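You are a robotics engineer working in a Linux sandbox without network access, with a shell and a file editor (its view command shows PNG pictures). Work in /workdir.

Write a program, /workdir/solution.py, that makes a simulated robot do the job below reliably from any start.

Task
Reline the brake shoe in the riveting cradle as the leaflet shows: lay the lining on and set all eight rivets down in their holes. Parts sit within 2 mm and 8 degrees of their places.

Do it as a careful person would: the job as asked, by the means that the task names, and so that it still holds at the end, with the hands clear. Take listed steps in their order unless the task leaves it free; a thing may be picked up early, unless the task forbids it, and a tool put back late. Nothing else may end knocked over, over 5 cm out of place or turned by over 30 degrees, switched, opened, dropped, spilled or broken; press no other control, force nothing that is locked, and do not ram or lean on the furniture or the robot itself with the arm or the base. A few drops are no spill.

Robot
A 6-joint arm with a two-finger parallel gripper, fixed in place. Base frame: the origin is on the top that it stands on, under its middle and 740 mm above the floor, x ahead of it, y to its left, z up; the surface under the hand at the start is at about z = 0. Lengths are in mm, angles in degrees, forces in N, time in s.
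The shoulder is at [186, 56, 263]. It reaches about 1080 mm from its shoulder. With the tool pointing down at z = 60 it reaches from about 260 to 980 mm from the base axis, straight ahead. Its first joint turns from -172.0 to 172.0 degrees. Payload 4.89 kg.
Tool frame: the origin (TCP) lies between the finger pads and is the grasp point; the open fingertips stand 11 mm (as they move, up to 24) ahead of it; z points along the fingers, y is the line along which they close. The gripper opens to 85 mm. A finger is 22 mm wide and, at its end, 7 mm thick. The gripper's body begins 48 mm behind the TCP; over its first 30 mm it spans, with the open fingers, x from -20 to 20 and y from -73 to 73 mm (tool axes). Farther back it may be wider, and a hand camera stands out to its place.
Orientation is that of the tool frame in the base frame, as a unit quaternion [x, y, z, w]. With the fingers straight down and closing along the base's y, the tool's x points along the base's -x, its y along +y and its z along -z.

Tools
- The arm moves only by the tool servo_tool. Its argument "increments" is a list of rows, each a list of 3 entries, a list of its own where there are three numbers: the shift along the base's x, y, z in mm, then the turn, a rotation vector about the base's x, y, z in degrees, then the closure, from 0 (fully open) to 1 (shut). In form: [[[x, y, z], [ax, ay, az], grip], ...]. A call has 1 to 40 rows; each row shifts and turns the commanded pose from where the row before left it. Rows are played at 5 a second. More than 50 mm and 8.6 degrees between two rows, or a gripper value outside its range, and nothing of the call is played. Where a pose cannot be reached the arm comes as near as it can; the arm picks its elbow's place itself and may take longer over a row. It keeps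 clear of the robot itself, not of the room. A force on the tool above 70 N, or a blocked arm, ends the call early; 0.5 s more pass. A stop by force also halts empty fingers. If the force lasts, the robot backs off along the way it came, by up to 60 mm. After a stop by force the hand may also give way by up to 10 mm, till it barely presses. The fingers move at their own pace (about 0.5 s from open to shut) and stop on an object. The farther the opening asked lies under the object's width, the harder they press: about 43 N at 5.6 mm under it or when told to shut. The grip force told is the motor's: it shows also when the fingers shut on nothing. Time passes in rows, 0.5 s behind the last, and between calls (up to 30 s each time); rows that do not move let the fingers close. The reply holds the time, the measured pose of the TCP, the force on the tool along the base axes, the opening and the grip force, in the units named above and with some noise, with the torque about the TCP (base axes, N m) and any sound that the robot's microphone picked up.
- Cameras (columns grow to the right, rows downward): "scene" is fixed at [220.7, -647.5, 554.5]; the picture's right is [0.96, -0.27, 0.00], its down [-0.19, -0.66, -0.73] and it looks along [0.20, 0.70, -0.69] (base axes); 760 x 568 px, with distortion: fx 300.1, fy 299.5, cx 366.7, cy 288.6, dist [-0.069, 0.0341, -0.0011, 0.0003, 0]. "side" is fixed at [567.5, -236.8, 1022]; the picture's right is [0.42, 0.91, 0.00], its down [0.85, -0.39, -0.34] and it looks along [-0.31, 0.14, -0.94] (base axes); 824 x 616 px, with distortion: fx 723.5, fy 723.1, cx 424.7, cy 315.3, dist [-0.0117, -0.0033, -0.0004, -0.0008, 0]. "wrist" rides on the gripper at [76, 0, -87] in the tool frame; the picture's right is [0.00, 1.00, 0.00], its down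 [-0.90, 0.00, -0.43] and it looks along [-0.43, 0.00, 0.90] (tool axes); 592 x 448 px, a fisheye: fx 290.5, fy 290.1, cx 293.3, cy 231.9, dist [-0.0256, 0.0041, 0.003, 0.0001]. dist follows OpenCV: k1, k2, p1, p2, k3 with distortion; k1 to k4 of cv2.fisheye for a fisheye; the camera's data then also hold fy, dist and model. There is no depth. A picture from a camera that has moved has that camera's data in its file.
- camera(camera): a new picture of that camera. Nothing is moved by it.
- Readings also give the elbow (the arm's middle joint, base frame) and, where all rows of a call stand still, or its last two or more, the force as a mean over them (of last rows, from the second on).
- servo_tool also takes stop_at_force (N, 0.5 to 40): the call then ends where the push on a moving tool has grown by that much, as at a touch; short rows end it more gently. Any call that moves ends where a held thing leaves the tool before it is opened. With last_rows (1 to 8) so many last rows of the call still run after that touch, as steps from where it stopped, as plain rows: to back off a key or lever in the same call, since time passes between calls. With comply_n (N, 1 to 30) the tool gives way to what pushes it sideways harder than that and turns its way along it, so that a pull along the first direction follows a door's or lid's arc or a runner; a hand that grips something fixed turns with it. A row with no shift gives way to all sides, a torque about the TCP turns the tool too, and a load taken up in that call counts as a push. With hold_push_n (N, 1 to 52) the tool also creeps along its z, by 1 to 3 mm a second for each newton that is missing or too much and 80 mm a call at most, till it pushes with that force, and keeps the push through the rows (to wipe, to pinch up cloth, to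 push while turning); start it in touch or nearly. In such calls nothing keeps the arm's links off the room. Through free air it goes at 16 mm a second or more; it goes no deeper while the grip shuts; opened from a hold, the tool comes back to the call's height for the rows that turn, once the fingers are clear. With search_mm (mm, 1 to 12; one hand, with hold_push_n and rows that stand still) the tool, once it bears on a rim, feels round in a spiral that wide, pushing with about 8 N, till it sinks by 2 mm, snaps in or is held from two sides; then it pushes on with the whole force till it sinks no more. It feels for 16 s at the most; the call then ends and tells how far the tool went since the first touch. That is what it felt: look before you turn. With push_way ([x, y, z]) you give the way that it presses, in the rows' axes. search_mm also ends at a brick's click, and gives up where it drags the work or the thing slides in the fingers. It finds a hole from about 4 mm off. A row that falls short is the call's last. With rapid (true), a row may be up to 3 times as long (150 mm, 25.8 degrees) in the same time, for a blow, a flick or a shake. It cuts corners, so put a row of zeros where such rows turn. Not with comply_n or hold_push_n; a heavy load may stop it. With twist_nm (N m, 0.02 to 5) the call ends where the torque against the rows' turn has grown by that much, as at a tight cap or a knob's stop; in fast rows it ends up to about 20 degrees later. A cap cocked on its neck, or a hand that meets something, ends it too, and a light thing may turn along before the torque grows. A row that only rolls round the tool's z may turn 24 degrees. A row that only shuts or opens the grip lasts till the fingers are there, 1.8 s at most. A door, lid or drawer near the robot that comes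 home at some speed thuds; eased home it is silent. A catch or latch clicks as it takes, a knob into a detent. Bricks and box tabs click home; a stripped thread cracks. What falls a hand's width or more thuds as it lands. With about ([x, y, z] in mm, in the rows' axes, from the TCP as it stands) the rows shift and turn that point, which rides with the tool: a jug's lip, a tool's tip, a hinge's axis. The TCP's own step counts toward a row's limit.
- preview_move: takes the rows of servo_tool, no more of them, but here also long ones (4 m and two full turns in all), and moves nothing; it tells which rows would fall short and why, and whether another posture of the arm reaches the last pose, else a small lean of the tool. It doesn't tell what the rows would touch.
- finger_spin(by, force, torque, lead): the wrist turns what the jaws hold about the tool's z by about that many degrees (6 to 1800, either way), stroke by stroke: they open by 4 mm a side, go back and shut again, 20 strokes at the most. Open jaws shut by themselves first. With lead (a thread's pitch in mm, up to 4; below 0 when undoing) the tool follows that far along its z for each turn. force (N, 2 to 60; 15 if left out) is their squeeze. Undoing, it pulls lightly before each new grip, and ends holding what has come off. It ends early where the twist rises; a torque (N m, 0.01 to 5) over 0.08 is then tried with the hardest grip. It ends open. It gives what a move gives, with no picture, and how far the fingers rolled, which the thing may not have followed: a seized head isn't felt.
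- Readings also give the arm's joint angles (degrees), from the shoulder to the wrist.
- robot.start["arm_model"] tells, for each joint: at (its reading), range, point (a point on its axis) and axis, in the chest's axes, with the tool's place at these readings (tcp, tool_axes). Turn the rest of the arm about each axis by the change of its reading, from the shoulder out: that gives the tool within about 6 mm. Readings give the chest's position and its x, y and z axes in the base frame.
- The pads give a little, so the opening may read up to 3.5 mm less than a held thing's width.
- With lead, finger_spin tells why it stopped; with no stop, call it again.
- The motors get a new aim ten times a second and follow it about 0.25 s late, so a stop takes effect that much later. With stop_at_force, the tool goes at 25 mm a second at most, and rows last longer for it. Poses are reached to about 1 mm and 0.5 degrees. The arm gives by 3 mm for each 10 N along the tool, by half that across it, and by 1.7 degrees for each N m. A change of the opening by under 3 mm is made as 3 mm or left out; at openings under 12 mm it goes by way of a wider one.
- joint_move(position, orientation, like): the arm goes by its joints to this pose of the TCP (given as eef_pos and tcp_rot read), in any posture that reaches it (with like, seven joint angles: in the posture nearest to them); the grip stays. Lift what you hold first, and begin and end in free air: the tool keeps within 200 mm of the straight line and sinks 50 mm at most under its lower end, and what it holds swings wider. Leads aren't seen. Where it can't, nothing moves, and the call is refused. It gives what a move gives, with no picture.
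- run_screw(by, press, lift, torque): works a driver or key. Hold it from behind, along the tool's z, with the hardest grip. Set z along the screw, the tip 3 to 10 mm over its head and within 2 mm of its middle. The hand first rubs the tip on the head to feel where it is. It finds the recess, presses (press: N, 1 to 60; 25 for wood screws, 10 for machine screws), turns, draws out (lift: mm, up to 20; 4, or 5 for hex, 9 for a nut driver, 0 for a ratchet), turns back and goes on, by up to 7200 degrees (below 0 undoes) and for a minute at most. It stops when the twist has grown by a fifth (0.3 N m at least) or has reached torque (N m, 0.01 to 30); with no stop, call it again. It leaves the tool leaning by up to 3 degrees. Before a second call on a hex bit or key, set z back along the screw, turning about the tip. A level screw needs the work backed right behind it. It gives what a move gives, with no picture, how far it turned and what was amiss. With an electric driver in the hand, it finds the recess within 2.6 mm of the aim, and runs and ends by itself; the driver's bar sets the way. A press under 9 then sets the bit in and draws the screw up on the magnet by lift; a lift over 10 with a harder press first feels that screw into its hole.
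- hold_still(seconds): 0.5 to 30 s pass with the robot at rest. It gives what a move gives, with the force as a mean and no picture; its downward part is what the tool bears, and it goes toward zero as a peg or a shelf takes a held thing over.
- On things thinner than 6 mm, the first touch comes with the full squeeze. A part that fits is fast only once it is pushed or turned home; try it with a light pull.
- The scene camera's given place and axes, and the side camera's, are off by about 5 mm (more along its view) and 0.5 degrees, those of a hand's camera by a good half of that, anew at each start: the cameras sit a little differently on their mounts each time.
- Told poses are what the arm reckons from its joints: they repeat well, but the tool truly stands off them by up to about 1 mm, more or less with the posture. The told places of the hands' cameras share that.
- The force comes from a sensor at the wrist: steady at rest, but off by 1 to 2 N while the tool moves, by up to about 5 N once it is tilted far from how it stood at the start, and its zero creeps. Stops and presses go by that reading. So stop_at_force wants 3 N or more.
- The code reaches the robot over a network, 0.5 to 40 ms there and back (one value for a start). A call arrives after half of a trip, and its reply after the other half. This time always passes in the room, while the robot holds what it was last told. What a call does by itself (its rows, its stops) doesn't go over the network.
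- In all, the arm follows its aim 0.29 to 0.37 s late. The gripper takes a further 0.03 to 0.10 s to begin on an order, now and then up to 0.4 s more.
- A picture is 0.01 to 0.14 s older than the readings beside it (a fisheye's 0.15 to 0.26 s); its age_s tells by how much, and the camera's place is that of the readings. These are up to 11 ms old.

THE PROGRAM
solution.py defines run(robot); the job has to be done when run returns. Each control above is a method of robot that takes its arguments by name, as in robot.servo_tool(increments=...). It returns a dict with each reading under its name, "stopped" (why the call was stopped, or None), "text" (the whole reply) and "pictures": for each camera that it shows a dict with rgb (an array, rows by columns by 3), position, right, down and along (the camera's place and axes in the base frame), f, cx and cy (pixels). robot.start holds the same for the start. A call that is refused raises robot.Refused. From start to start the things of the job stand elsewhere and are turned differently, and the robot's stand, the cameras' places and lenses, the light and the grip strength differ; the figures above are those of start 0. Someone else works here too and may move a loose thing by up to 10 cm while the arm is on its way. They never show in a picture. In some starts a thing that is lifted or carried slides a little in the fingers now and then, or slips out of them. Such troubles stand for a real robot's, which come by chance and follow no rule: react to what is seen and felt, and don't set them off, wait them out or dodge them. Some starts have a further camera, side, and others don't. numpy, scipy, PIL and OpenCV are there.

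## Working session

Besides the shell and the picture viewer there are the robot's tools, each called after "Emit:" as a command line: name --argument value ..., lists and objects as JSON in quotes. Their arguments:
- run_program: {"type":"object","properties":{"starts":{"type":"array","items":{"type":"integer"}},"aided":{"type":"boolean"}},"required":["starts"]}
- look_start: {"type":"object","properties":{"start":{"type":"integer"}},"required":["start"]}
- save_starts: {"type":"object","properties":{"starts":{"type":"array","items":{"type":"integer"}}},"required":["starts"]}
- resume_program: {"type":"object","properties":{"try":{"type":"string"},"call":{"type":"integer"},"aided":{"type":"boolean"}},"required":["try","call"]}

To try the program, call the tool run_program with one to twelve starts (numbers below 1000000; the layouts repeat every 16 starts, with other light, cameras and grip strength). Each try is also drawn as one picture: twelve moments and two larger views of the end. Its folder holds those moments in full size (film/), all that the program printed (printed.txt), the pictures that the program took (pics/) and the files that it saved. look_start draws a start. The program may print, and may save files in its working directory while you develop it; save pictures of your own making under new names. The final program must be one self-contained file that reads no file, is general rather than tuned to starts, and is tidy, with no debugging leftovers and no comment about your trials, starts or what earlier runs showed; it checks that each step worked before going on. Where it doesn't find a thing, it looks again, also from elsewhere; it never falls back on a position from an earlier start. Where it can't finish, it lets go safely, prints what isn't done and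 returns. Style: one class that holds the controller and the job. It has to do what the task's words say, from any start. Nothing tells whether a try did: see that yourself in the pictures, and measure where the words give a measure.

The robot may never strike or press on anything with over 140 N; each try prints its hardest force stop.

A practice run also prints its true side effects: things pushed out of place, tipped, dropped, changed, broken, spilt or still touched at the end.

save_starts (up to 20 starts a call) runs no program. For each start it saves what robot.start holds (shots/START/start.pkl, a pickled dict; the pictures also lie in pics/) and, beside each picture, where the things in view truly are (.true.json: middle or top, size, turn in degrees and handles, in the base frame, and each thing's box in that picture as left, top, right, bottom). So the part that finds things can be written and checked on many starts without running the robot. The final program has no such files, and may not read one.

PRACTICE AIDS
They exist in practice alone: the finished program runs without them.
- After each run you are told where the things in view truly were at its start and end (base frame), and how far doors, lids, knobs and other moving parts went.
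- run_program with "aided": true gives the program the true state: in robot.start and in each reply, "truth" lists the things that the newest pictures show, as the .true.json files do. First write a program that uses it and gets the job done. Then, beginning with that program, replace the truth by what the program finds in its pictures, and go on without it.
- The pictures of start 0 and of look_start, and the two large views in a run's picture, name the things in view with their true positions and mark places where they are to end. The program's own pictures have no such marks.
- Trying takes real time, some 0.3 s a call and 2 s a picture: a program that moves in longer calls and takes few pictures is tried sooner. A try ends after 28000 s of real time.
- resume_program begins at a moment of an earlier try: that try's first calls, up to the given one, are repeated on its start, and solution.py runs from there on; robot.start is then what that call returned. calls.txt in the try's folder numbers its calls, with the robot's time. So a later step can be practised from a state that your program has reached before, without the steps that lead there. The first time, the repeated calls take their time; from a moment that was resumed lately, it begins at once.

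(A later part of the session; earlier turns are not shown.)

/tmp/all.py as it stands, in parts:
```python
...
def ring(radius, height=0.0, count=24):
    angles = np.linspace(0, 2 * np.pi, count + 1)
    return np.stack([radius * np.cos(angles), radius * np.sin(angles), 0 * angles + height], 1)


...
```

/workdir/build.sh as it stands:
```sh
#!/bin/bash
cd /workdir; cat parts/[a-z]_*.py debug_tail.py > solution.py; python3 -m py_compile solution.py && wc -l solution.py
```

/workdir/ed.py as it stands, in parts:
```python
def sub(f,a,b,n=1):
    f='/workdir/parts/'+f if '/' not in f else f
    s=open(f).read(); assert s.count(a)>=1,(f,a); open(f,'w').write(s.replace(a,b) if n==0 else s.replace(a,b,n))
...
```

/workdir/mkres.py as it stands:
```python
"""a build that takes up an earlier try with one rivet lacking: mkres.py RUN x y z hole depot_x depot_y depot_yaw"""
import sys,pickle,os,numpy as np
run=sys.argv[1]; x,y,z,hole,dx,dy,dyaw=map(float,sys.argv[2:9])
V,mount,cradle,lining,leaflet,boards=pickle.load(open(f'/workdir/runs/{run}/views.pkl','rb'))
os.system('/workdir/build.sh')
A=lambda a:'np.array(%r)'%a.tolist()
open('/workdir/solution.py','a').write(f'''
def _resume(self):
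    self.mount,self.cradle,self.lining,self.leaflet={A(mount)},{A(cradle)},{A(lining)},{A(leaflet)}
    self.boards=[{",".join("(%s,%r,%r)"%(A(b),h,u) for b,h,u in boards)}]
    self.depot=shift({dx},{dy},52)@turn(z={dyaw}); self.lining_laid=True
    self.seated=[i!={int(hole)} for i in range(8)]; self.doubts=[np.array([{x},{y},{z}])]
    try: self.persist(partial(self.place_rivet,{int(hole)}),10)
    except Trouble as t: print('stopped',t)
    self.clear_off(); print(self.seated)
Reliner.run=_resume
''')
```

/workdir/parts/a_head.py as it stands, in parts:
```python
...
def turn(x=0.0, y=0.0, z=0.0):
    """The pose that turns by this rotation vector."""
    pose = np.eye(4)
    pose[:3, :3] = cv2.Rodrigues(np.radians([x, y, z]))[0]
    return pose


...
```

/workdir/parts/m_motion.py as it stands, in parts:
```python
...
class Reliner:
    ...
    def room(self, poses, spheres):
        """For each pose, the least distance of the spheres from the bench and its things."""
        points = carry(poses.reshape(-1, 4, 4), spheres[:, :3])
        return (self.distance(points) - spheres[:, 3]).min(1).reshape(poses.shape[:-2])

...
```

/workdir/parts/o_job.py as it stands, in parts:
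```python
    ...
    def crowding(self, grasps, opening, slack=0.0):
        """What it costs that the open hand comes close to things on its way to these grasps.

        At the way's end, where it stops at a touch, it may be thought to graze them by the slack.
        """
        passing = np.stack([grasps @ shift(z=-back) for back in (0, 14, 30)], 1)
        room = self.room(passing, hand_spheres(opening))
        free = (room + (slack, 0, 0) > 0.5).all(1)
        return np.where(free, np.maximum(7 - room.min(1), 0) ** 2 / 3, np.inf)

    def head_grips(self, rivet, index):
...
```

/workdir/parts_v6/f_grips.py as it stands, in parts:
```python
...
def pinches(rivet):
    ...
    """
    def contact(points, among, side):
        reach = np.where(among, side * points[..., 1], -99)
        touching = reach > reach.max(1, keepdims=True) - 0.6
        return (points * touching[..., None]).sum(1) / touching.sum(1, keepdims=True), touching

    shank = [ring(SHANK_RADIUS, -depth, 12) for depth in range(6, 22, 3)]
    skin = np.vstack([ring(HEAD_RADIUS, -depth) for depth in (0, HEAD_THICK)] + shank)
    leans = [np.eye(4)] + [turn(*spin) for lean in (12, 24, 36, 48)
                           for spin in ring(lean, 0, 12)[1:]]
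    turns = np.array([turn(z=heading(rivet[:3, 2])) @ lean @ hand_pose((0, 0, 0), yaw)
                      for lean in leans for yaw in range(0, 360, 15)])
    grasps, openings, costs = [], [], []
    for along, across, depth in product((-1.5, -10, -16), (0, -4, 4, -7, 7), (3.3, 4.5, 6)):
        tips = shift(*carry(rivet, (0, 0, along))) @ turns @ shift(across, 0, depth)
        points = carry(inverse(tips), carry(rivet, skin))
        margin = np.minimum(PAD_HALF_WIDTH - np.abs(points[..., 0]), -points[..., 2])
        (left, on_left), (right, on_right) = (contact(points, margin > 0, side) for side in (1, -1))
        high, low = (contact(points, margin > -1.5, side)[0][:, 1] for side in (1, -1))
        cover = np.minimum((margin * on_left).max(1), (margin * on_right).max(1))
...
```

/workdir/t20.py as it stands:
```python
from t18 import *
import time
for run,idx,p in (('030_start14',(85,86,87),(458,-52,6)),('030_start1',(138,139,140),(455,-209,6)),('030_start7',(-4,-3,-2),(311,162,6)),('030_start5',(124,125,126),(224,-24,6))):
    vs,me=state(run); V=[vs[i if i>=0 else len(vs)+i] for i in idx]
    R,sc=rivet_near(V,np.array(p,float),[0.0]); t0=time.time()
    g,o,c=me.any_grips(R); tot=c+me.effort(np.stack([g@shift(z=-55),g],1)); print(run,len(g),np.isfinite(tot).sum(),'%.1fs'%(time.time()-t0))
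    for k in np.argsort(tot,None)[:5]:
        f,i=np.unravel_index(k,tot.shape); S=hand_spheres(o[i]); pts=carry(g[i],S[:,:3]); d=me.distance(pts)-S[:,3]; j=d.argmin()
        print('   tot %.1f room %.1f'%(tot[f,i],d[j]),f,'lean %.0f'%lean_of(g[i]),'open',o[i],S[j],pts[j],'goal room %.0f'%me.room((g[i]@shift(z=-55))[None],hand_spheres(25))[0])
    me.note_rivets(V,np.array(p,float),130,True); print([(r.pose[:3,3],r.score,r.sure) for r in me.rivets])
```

```bash
cd /workdir && python3 - <<'E'
import sys; sys.path.insert(0,'/workdir')
from ed import *
sub('f_grips.py','''    leans = [np.eye(4)] + [turn(*spin) for lean in (12, 24, 36, 48)
                           for spin in ring(lean, 0, 12)[1:]]
''','''    leans = [(np.eye(4), 3)] + [(turn(*spin), 15) for lean in (12, 24, 36, 48)
                                for spin in ring(lean, 0, 12)[1:]]
''')
sub('f_grips.py','for lean in leans for yaw in range(0, 360, 15)])','for lean, step in leans for yaw in range(0, 360, step)])')
sub('o_job.py','''        free = (room + (slack, 0, 0) > 0.5).all(1)
        return np.where(free, np.maximum(7 - room.min(1), 0) ** 2 / 3, np.inf)
''','''        free, least = (room + (slack, 0, 0) > 0.5).all(1), room.min(1)
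        costs = np.maximum(7 - least, 0) ** 2 / 3 + 8 * np.maximum(0.5 - least, 0)
        return np.where(free, costs, np.inf)
''')
E
python3 t20.py | cut -c1-150; python3 mkres.py 030_start7 311 162 6 7 295 285 -90
```

```text
030_start14 41 44 10.4s
   tot 29.9 room -0.4 0 lean 0 open 30.0 [-11.   -22.5   23.73   0.  ] [461.21 -74.38  -0.34] goal room 21
   tot 34.9 room -0.8 0 lean 0 open 30.0 [-11.   -22.5   23.73   0.  ] [462.08 -74.23  -0.34] goal room 20
   tot 36.1 room -0.9 0 lean 0 open 30.0 [-11.    22.5   23.73   0.  ] [464.49 -29.8   -0.34] goal room 20
   tot 47.8 room -1.8 0 lean 0 open 30.0 [-11.   -22.5   23.73   0.  ] [461.21 -74.38   1.16] goal room 21
   tot 49.2 room -1.9 0 lean 0 open 30.0 [-11.   -22.5   23.73   0.  ] [461.82 -74.41   0.96] goal room 21
[(array([460.26, -42.2 ,   8.4 ]), np.float64(0.7615094587512632), np.True_), (array([ 481.59, -189.26,    8.4 ]), np.float64(0.3562543517336147), np.
030_start1 7 14 8.2s
   tot 75.6 room -3.5 0 lean 12 open 30.0 [-11.   -15.    23.73   0.  ] [ 460.71 -222.54    2.07] goal room 27
   tot 76.1 room -3.5 0 lean 12 open 30.0 [-11.   -15.    23.73   0.  ] [ 461.03 -222.53    1.91] goal room 27
   tot 78.5 room -3.5 1 lean 12 open 30.0 [-11.   -15.    23.73   0.  ] [ 460.71 -222.54    2.07] goal room 27
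   tot 79.0 room -3.5 1 lean 12 open 30.0 [-11.   -15.    23.73   0.  ] [ 461.03 -222.53    1.91] goal room 27
   tot 80.8 room -3.8 0 lean 12 open 30.0 [11.   22.5  23.73  0.  ] [ 437.15 -186.79   -3.77] goal room 27
[(array([ 454.64, -198.06,    8.4 ]), np.float64(0.7745551063681729), np.True_)]
030_start7 400 767 15.9s
   tot 16.1 room 1.2 1 lean 0 open 21.0 [ 11.   -18.    24.29   0.  ] [291.36 173.7    1.89] goal room 17
   tot 16.1 room 1.2 1 lean 0 open 21.0 [ 11.   -18.    24.29   0.  ] [291.36 173.7    3.09] goal room 18
   tot 17.5 room 1.2 0 lean 0 open 21.0 [ 11.   -18.    24.29   0.  ] [291.36 173.7    3.09] goal room 18
   tot 17.5 room 1.2 0 lean 0 open 21.0 [ 11.   -18.    24.29   0.  ] [291.36 173.7    1.89] goal room 17
   tot 18.0 room 0.8 1 lean 0 open 21.0 [-11.   -18.    24.29   0.  ] [292.11 150.71   3.09] goal room 17
[(array([309.14, 172.09,   8.4 ]), np.float64(0.7810774718416276), np.True_), (array([325.51, 105.33,  89.79]), np.float64(0.8528183430357984), True),
030_start5 400 49 18.4s
   tot 52.5 room -1.1 1 lean 12 open 30.0 [-11.    22.5   23.73   0.  ] [218.92  -1.4   -1.07] goal room 13
   tot 58.9 room -1.8 1 lean 12 open 30.0 [-11.    22.5   23.73   0.  ] [219.1   -1.4   -1.79] goal room 13
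   tot 60.0 room -1.9 1 lean 24 open 21.0 [-11.   -18.    24.29   0.  ] [226.13  -1.93  -1.95] goal room 9
   tot 61.7 room -1.8 1 lean 12 open 30.0 [-11.    22.5   23.73   0.  ] [222.45   0.34  -1.79] goal room 10
   tot 62.1 room -0.5 1 lean 12 open 27.0 [-11.    21.    23.95   0.  ] [229.82 -43.85  -0.5 ] goal room 15
[(array([219.17, -15.06,   8.4 ]), np.float64(0.6764014103469774), np.True_), (array([326.79, -47.12, 103.55]), np.float64(0.46073459098080805), np.Fa
1896 solution.py
```

Emit:
resume_program --try "030_start7" --call 368

```text
start 7: the program ran to its end; ended at 734 s after 69 calls; force stops 0; side effects: none; picture: runs/033_start7/film.png
truly, at the start (base frame, mm): new brake lining middle [295.0, 285.0, 32.0], turned -90.0 degrees; brass rivet middle [272.0, -127.0, 10.0], turned 100.0 degrees; brass rivet middle [400.0, -289.0, 22.0], turned 125.0 degrees; brass rivet middle [225.0, -319.0, 22.0], turned 106.0 degrees; brass rivet middle [320.0, -212.0, 22.0], turned -90.0 degrees; brass rivet middle [192.0, -290.0, 10.0], turned 15.0 degrees; brass rivet middle [320.0, -258.0, 22.0], turned -90.0 degrees; brass rivet middle [217.0, -216.0, 22.0], turned -145.0 degrees; brass rivet middle [394.0, -18.0, 10.0], turned 151.0 degrees; relining leaflet middle [557.0, 12.0, 133.0], turned -84.0 degrees; riveting cradle middle [310.0, 25.0, 49.0], turned -90.0 degrees; lining board middle [315.0, 285.0, 6.0], turned -90.0 degrees
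truly, at the end (base frame, mm): new brake lining middle [309.0, 25.0, 89.0], turned -90.0 degrees; brass rivet middle [325.0, -49.0, 76.0], turned -53.0 degrees; brass rivet middle [294.0, -49.0, 76.0], turned 53.0 degrees; brass rivet middle [294.0, 51.0, 92.0], turned 96.0 degrees; brass rivet middle [294.0, 0.0, 92.0], turned -56.0 degrees; brass rivet middle [325.0, 99.0, 76.0], turned 78.0 degrees; brass rivet middle [294.0, 99.0, 76.0], turned 31.0 degrees; brass rivet middle [325.0, 0.0, 92.0], turned -78.0 degrees; brass rivet middle [325.0, 51.0, 92.0], turned 148.0 degrees; riveting cradle middle [310.0, 25.0, 49.0], turned -90.0 degrees; relining leaflet middle [557.0, 12.0, 133.0], turned -84.0 degrees; rivet board middle [315.0, -235.0, 10.0], turned -90.0 degrees; lining board middle [315.0, 285.0, 6.0], turned -90.0 degrees
[True, True, True, True, True, True, True, True]
```

```bash
cd /workdir && python3 mkres.py 030_start1 455 -209 6 7 305 244 -83; grep -v TRUE runs/030_start1/notes.txt | grep -m3 -A3 "seat 6 seated" | cut -c1-120
```

```text
1896 solution.py
526s c345 #76 seat 6 seated (0.66 1.00 1.00 0.00)
540s c354 #79 rivets ((0.77 (455 -199 7) 0.30))
540s c354 #79 TROUBLE a rivet lies where the fingers cannot take it
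549s c361 #81 flip
```

Emit:
resume_program --try "030_start1" --call 345

```text
start 1: the program ran to its end; ended at 693 s after 94 calls; force stops 0; side effects: none; picture: runs/034_start1/film.png
truly, at the start (base frame, mm): new brake lining middle [305.0, 244.0, 32.0], turned -83.0 degrees; brass rivet middle [225.0, -244.0, 22.0], turned -47.0 degrees; brass rivet middle [419.0, 35.0, 10.0], turned -69.0 degrees; brass rivet middle [260.0, -400.0, 22.0], turned -161.0 degrees; brass rivet middle [330.0, -275.0, 22.0], turned -81.0 degrees; brass rivet middle [209.0, -93.0, 10.0], turned 3.0 degrees; brass rivet middle [337.0, -320.0, 22.0], turned -81.0 degrees; brass rivet middle [185.0, -226.0, 10.0], turned 51.0 degrees; brass rivet middle [375.0, -288.0, 22.0], turned -79.0 degrees; lining board middle [325.0, 246.0, 6.0], turned -83.0 degrees; relining leaflet middle [569.0, -15.0, 133.0], turned -93.0 degrees; riveting cradle middle [310.0, -25.0, 49.0], turned -90.0 degrees
truly, at the end (base frame, mm): new brake lining middle [310.0, -25.0, 89.0], turned -90.0 degrees; brass rivet middle [294.0, -51.0, 92.0], turned -56.0 degrees; brass rivet middle [295.0, 1.0, 92.0], turned -76.0 degrees; brass rivet middle [325.0, 49.0, 76.0], turned 29.0 degrees; brass rivet middle [326.0, -51.0, 92.0], turned -78.0 degrees; brass rivet middle [325.0, -99.0, 77.0], turned 9.0 degrees; brass rivet middle [294.0, -99.0, 77.0], turned 170.0 degrees; brass rivet middle [326.0, 0.0, 92.0], turned 59.0 degrees; brass rivet middle [294.0, 49.0, 76.0], turned -31.0 degrees; riveting cradle middle [310.0, -25.0, 49.0], turned -90.0 degrees; relining leaflet middle [570.0, -15.0, 133.0], turned -93.0 degrees; lining board middle [325.0, 246.0,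 6.0], turned -83.0 degrees; rivet board middle [329.0, -299.0, 10.0], turned -81.0 degrees
[True, True, True, True, True, True, True, True]
```

```bash
cd /workdir && grep -v "TRUE\|true slide" runs/034_start1/notes.txt | cut -c1-200; python3 mkres.py 030_start5 224 -24 6 7 294 209 -91; grep -v TRUE runs/030_start5/notes.txt | sed -n '/c366 /,/c436 /p' | cut -c1-200
```

```text
540s c9 #2 rivets ((0.74 (455 -199 8) 0.20))
551s c12 #3 pick [454.8 -199.3 8.4] match 0.68 [0.4 -0.4 0.0] [-0.0 -0.0 0.9] cost 75.05 lean 12.00 hold 77.78 [-53.6 17.3 142.4 166.5 80.1 -54.8] True 30.00
554s c14 #3 stopped: stopped in row 6: the force on the tool changed by as much as was aske | open 30.10 at (443.80 -209.40 25.40)
558s c16 #3 TROUBLE a part slipped out of the fingers
558s c16 #3 stopped: stopped in row 6: the held thing left the tool; the commanded pose is  | open 0.00 at (436.20 -209.40 58.70)
566s c25 #6 rivets ((0.75 (449 -211 8) 0.20))
578s c34 #9 rivets ((0.72 (448 -210 8) 0.20))
599s c37 #10 pick [448.1 -210.4 8.4] match 0.82 [0.5 -0.1 0.0] [-0.0 -0.0 -5.3] cost 9.96 lean 0.00 hold 77.50 [-47.8 18.2 132.6 150.8 90.0 -87.4] True 30.00
604s c40 #10 TROUBLE the arm fell short of its aim
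605s c41 #10 TROUBLE the arm fell short of its aim
616s c50 #13 rivets ((0.72 (456 -216 8) 0.20))
631s c53 #14 pick [455.9 -216.1 8.4] match 0.72 [0.3 -0.8 0.0] [0.0 0.0 1.3] cost 20.48 lean 0.00 hold 77.50 [-47.3 19.9 130.6 150.4 90.0 -98.0] True 30.00
643s c60 #15 held 0.67 [1.0 0.2 0.8] [4.5 -6.9 -1.4] cost 25.97 lean 0.00 [11.0 6.4 152.4 158.8 90.0 -74.0]
646s c63 #16 held 0.67 [0.1 0.0 0.0] [-0.1 -0.3 -0.5] cost 26.84 lean 8.26 [15.4 8.2 146.2 147.7 94.8 -67.9]
646s c63 #16 aside [319.9 189.6 39.2] 8.44 0.22
653s c67 #16 TROUBLE a rivet had to be put down again
661s c76 #19 rivets ((0.73 (312 200 20) 0.20))
669s c79 #20 pick [312.4 199.9 20.4] match 0.80 [-1.6 0.1 0.0] [-0.0 0.0 0.0] cost 24.56 lean 6.00 hold 83.50 [10.8 2.4 148.5 145.9 86.7 33.3] False 25.00
682s c86 #21 held 0.59 [-0.3 0.0 -0.2] [-5.0 0.7 0.1] cost 17.75 lean 57.63 [-8.2 16.6 148.7 150.6 146.4 -80.8]
682s c86 #21 set 7 depth 15.25 lining [-0.2 -1.2 0.2]
686s c88 #21 push 0 left -0.23
689s c91 #22 seat 7 seated (0.73 1.00 1.00 0.00)
693s c94 #23 cpu 47.66
1896 solution.py
567s c366 #76 seat 6 seated (0.73 1.00 1.00 0.00)
584s c375 #79 rivets ((0.71 (211 -12 8) 0.20))
584s c375 #79 TROUBLE the arm finds no free way
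598s c384 #82 rivets ((0.67 (211 -12 8) 0.20))
598s c384 #82 TROUBLE the arm finds no free way
618s c393 #85 rivets ((0.68 (211 -12 8) 0.20))
618s c394 #85 way refused False [-35.0 14.9 142.8 -27.5 -100.9 115.5] 13.56
618s c395 #85 way refused False [-35.1 15.1 142.9 -27.2 -100.9 115.4] 18.26
618s c395 #85 way refused True [-42.1 17.1 141.5 -30.4 -98.0 108.5] 19.77
618s c395 #85 way refused True [-42.2 17.3 141.6 -30.1 -98.0 108.5] 26.08
618s c396 #85 way refused False [-35.2 15.3 143.0 -26.8 -100.9 115.3] 28.05
618s c397 #85 way refused False [-35.9 14.3 143.3 -27.3 -100.9 114.6] 31.78
618s c397 #85 way refused True [-43.0 16.6 142.0 -30.2 -98.2 107.6] 33.34
618s c398 #85 way refused False [-36.0 14.6 143.4 -27.0 -100.9 114.5] 37.93
618s c398 #85 way refused True [-43.1 16.8 142.1 -29.9 -98.2 107.5] 40.53
618s c399 #85 way refused False [-36.1 14.8 143.5 -26.6 -101.0 114.4] 44.80
618s c400 #85 way refused False [-63.0 16.4 145.3 -30.3 -90.6 102.0] 44.93
618s c401 #85 way refused False [-30.7 11.1 145.7 -23.0 -102.0 -45.8] 45.68
629s c404 #86 pick [210.9 -11.6 8.4] match 0.73 [-0.3 -0.3 0.0] [-0.0 0.0 2.1] cost 48.71 lean 12.00 hold 87.94 [-53.1 17.1 142.9 -31.0 -94.7 97.3] True 21.00
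636s c408 #86 TROUBLE a part slipped out of the fingers
636s c408 #86 stopped: stopped in row 6: the held thing left the tool; the commanded pose is  | open 0.00 at (216.30 -21.70 63.20)
650s c418 #89 rivets ((0.55 (218 -15 8) 0.20))
670s c427 #92 rivets ((0.66 (219 -14 8) 0.20))
670s c427 #92 TROUBLE the arm finds no free way
685s c436 #95 rivets ((0.54 (219 -15 8) 0.20))
```

Emit:
resume_program --try "030_start5" --call 427

```text
start 5: the program ran to its end; ended at 993 s after 160 calls; force stops 0; side effects: none; picture: runs/035_start5/film.png
truly, at the start (base frame, mm): new brake lining middle [294.0, 209.0, 32.0], turned -91.0 degrees; brass rivet middle [212.0, -205.0, 10.0], turned -178.0 degrees; brass rivet middle [403.0, -9.0, 10.0], turned 104.0 degrees; brass rivet middle [238.0, -446.0, 6.0], turned 68.0 degrees; brass rivet middle [320.0, -312.0, 22.0], turned -90.0 degrees; brass rivet middle [286.0, -293.0, 22.0], turned 132.0 degrees; brass rivet middle [320.0, -358.0, 22.0], turned -90.0 degrees; brass rivet middle [179.0, -419.0, 10.0], turned 23.0 degrees; brass rivet middle [347.0, -442.0, 10.0], turned 125.0 degrees; rivet board middle [315.0, -335.0, 10.0], turned -90.0 degrees
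truly, at the end (base frame, mm): new brake lining middle [311.0, -75.0, 89.0], turned -90.0 degrees; brass rivet middle [294.0, -101.0, 92.0], turned -146.0 degrees; brass rivet middle [326.0, -50.0, 92.0], turned 93.0 degrees; brass rivet middle [294.0, -1.0, 77.0], turned -53.0 degrees; brass rivet middle [294.0, -149.0, 76.0], turned 176.0 degrees; brass rivet middle [326.0, -1.0, 76.0], turned 170.0 degrees; brass rivet middle [294.0, -49.0, 92.0], turned 124.0 degrees; brass rivet middle [326.0, -101.0, 92.0], turned 32.0 degrees; brass rivet middle [326.0, -149.0, 76.0], turned -31.0 degrees; riveting cradle middle [310.0, -75.0, 49.0], turned -90.0 degrees; relining leaflet middle [575.0, -107.0, 133.0], turned -91.0 degrees; rivet board middle [315.0, -338.0, 10.0], turned -90.0 degrees; lining board middle [314.0, 209.0, 6.0], turned -91.0 degrees
[True, True, True, True, True, True, True, True]
```

```bash
cd /workdir && ls && cp -r parts parts_v7 && wc -l parts/*.py && python3 final.py solution.py && wc -l solution.py
```

```text
__pycache__
build.sh
chk.py
data.py
debug_tail.py
dev.py
ed.py
exp
fake.py
final.py
fit0.py
geo.py
kin.py
lib.py
mkres.py
mont.py
mounts.pkl
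mounts2.pkl
parts
parts_v1
parts_v2
parts_v3
parts_v4
parts_v5
parts_v6
pics
prev.pkl
rep.sh
runs
rv.py
shots
solution.py
start0
summ.py
t1.py
t10.py
t11.py
t12.py
t13.py
t14.py
t15.py
t16.py
t17.py
t18.py
t19.py
t2.py
t20.py
t21.py
t3.py
t4.py
t5.py
t6.py
t7.py
t8.py
t9.py
t_bundle.py
t_close.py
t_dims.py
t_locate.py
t_prof.py
t_riv.py
t_seat.py
v
x0.npy
zoom.py
  250 parts/a_head.py
   99 parts/b_view.py
  171 parts/c_fit.py
  175 parts/d_models.py
  197 parts/e_rivets.py
   85 parts/f_grips.py
  234 parts/m_motion.py
  204 parts/n_look.py
  433 parts/o_job.py
 1848 total
long 1581 101 states = ("seated", "other", "empty") if self.seat
1821 lines
1821 solution.py
```

```bash
cd /workdir && cat runs/035_start5/notes.txt | cut -c1-220 | head -120
```

```text
684s c9 #2 rivets ((0.49 (219 -14 8) 0.20))
684s c9 #2 TROUBLE the arm finds no free way
698s c18 #5 rivets ((0.66 (218 -14 8) 0.20))
698s c18 #5 TROUBLE the arm finds no free way
713s c27 #8 rivets ((0.56 (219 -14 8) 0.20))
713s c27 #8 way refused True [-33.7 12.8 144.2 -23.2 -102.0 120.7] 53.57
736s c30 #9 pick [219.2 -14.2 8.4] match 0.27 [-1.2 -0.2 0.0] [-0.0 0.0 1.2] cost 55.47 lean 24.00 hold 57.21 [-8.3 16.5 143.0 -18.7 -113.9 25.7] True 21.00
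736s c30 #9 TROUBLE a rivet is not as it was seen
751s c40 #12 rivets ((0.65 (217 -15 8) 0.20))
751s c40 #12 way refused True [-67.0 17.5 144.2 -30.3 -90.5 -107.5] 56.22
751s c41 #12 way refused False [-34.3 12.5 144.6 -23.0 -102.0 120.2] 58.39
751s c42 #12 way refused False [-33.0 13.2 143.9 -23.2 -102.0 121.5] 60.78
772s c45 #13 pick [217.0 -14.6 8.4] match 0.25 [1.0 0.3 0.0] [-0.0 -0.0 0.6] cost 61.15 lean 24.00 hold 57.21 [-8.5 16.3 143.4 -18.5 -113.9 25.5] True 21.00
772s c45 #13 TROUBLE a rivet is not as it was seen
786s c55 #16 rivets ((0.67 (217 -15 8) 0.20))
786s c56 #16 way refused False [-34.5 11.9 145.1 -22.4 -102.0 116.7] 53.27
786s c57 #16 way refused False [-33.1 12.6 144.4 -22.6 -102.0 118.2] 59.79
786s c58 #16 way refused False [-34.4 12.1 145.1 -22.2 -102.0 116.8] 61.80
786s c59 #16 way refused False [-73.2 15.4 147.3 -28.8 -86.3 -102.3] 64.25
786s c60 #16 way refused False [-8.9 15.0 144.6 -17.0 -113.8 21.6] 69.14
786s c61 #16 way refused False [-33.0 12.8 144.4 -22.5 -102.0 118.2] 69.45
786s c62 #16 way refused False [-73.2 15.5 147.3 -28.7 -86.3 -102.3] 70.27
786s c62 #16 way refused True [-37.7 15.9 141.8 -27.2 -101.0 114.0] 72.68
786s c63 #16 way refused False [-73.3 15.5 147.3 -28.6 -86.3 -102.4] 75.00
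786s c64 #16 way refused False [-35.5 11.5 145.6 -22.0 -102.0 115.7] 77.74
786s c65 #16 way refused False [-34.6 12.2 145.2 -22.0 -102.0 116.6] 81.23
786s c66 #16 way refused False [-33.2 12.9 144.5 -22.2 -102.0 118.0] 84.34
786s c67 #16 way refused False [-73.2 15.7 147.3 -28.4 -86.3 -102.3] 85.51
811s c70 #17 pick [216.6 -15.3 8.4] match 0.85 [1.3 2.0 0.0] [-0.0 0.0 1.3] cost 86.22 lean 48.00 hold 39.36 [22.9 42.9 131.4 -30.1 -132.7 -86.1] True 21.00
814s c72 #17 stopped: stopped in row 6: the force on the tool changed by as much as was aske | open 21.30 at (222.70 -1.50 29.20)
818s c74 #17 TROUBLE the part is not between the fingers
835s c85 #20 rivets ((0.61 (216 -31 8) 0.20))
835s c85 #20 TROUBLE the arm finds no free way
850s c95 #23 rivets ((0.49 (216 -31 9) 0.10))
850s c95 #23 TROUBLE the arm finds no free way
869s c104 #26 rivets ((0.66 (215 -32 8) 0.20))
869s c104 #26 way refused True [-73.4 16.4 145.3 -30.0 -87.3 -107.0] 31.25
893s c107 #27 pick [215.1 -32.3 8.4] match 0.64 [0.5 0.5 0.0] [0.0 0.0 -1.4] cost 37.29 lean 12.00 hold 83.67 [-74.5 16.4 145.6 -29.8 -87.5 -108.1] True 30.00
896s c109 #27 TROUBLE the fingers met something on the way to a part
916s c119 #30 rivets ((0.67 (216 -32 8) 0.20))
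937s c122 #31 pick [215.6 -31.6 8.4] match 0.74 [-0.7 0.7 0.0] [0.0 0.0 -1.4] cost 38.01 lean 12.00 hold 77.78 [-36.5 12.6 143.8 -22.9 -102.0 116.9] True 30.00
948s c129 #32 held 0.14 [0.4 -0.1 0.5] [4.5 -11.3 -0.2] cost 27.13 lean 7.54 [-1.0 20.4 130.3 -29.6 -82.5 124.3]
948s c129 #32 aside [302.4 161.5 40.3] 7.54 0.22
956s c133 #32 TROUBLE a rivet had to be put down again
964s c142 #35 rivets ((0.60 (296 155 20) 0.20))
969s c145 #36 pick [296.5 154.9 20.4] match 0.82 [0.0 -0.3 0.0] [0.0 0.0 1.9] cost 26.71 lean 6.00 hold 83.50 [8.7 22.5 124.2 -38.0 -93.7 141.9] False 25.00
982s c152 #37 held 0.63 [-0.8 -0.1 -0.6] [5.1 -0.5 1.1] cost 16.77 lean 57.52 [-17.3 33.7 120.3 -26.7 -147.5 82.5]
982s c152 #37 set 7 depth 15.25 lining [-0.8 -1.0 0.5]
986s c154 #37 push 0 left 0.23
989s c157 #38 seat 7 seated (0.72 1.00 1.00 0.00)
993s c160 #39 cpu 112.02
```

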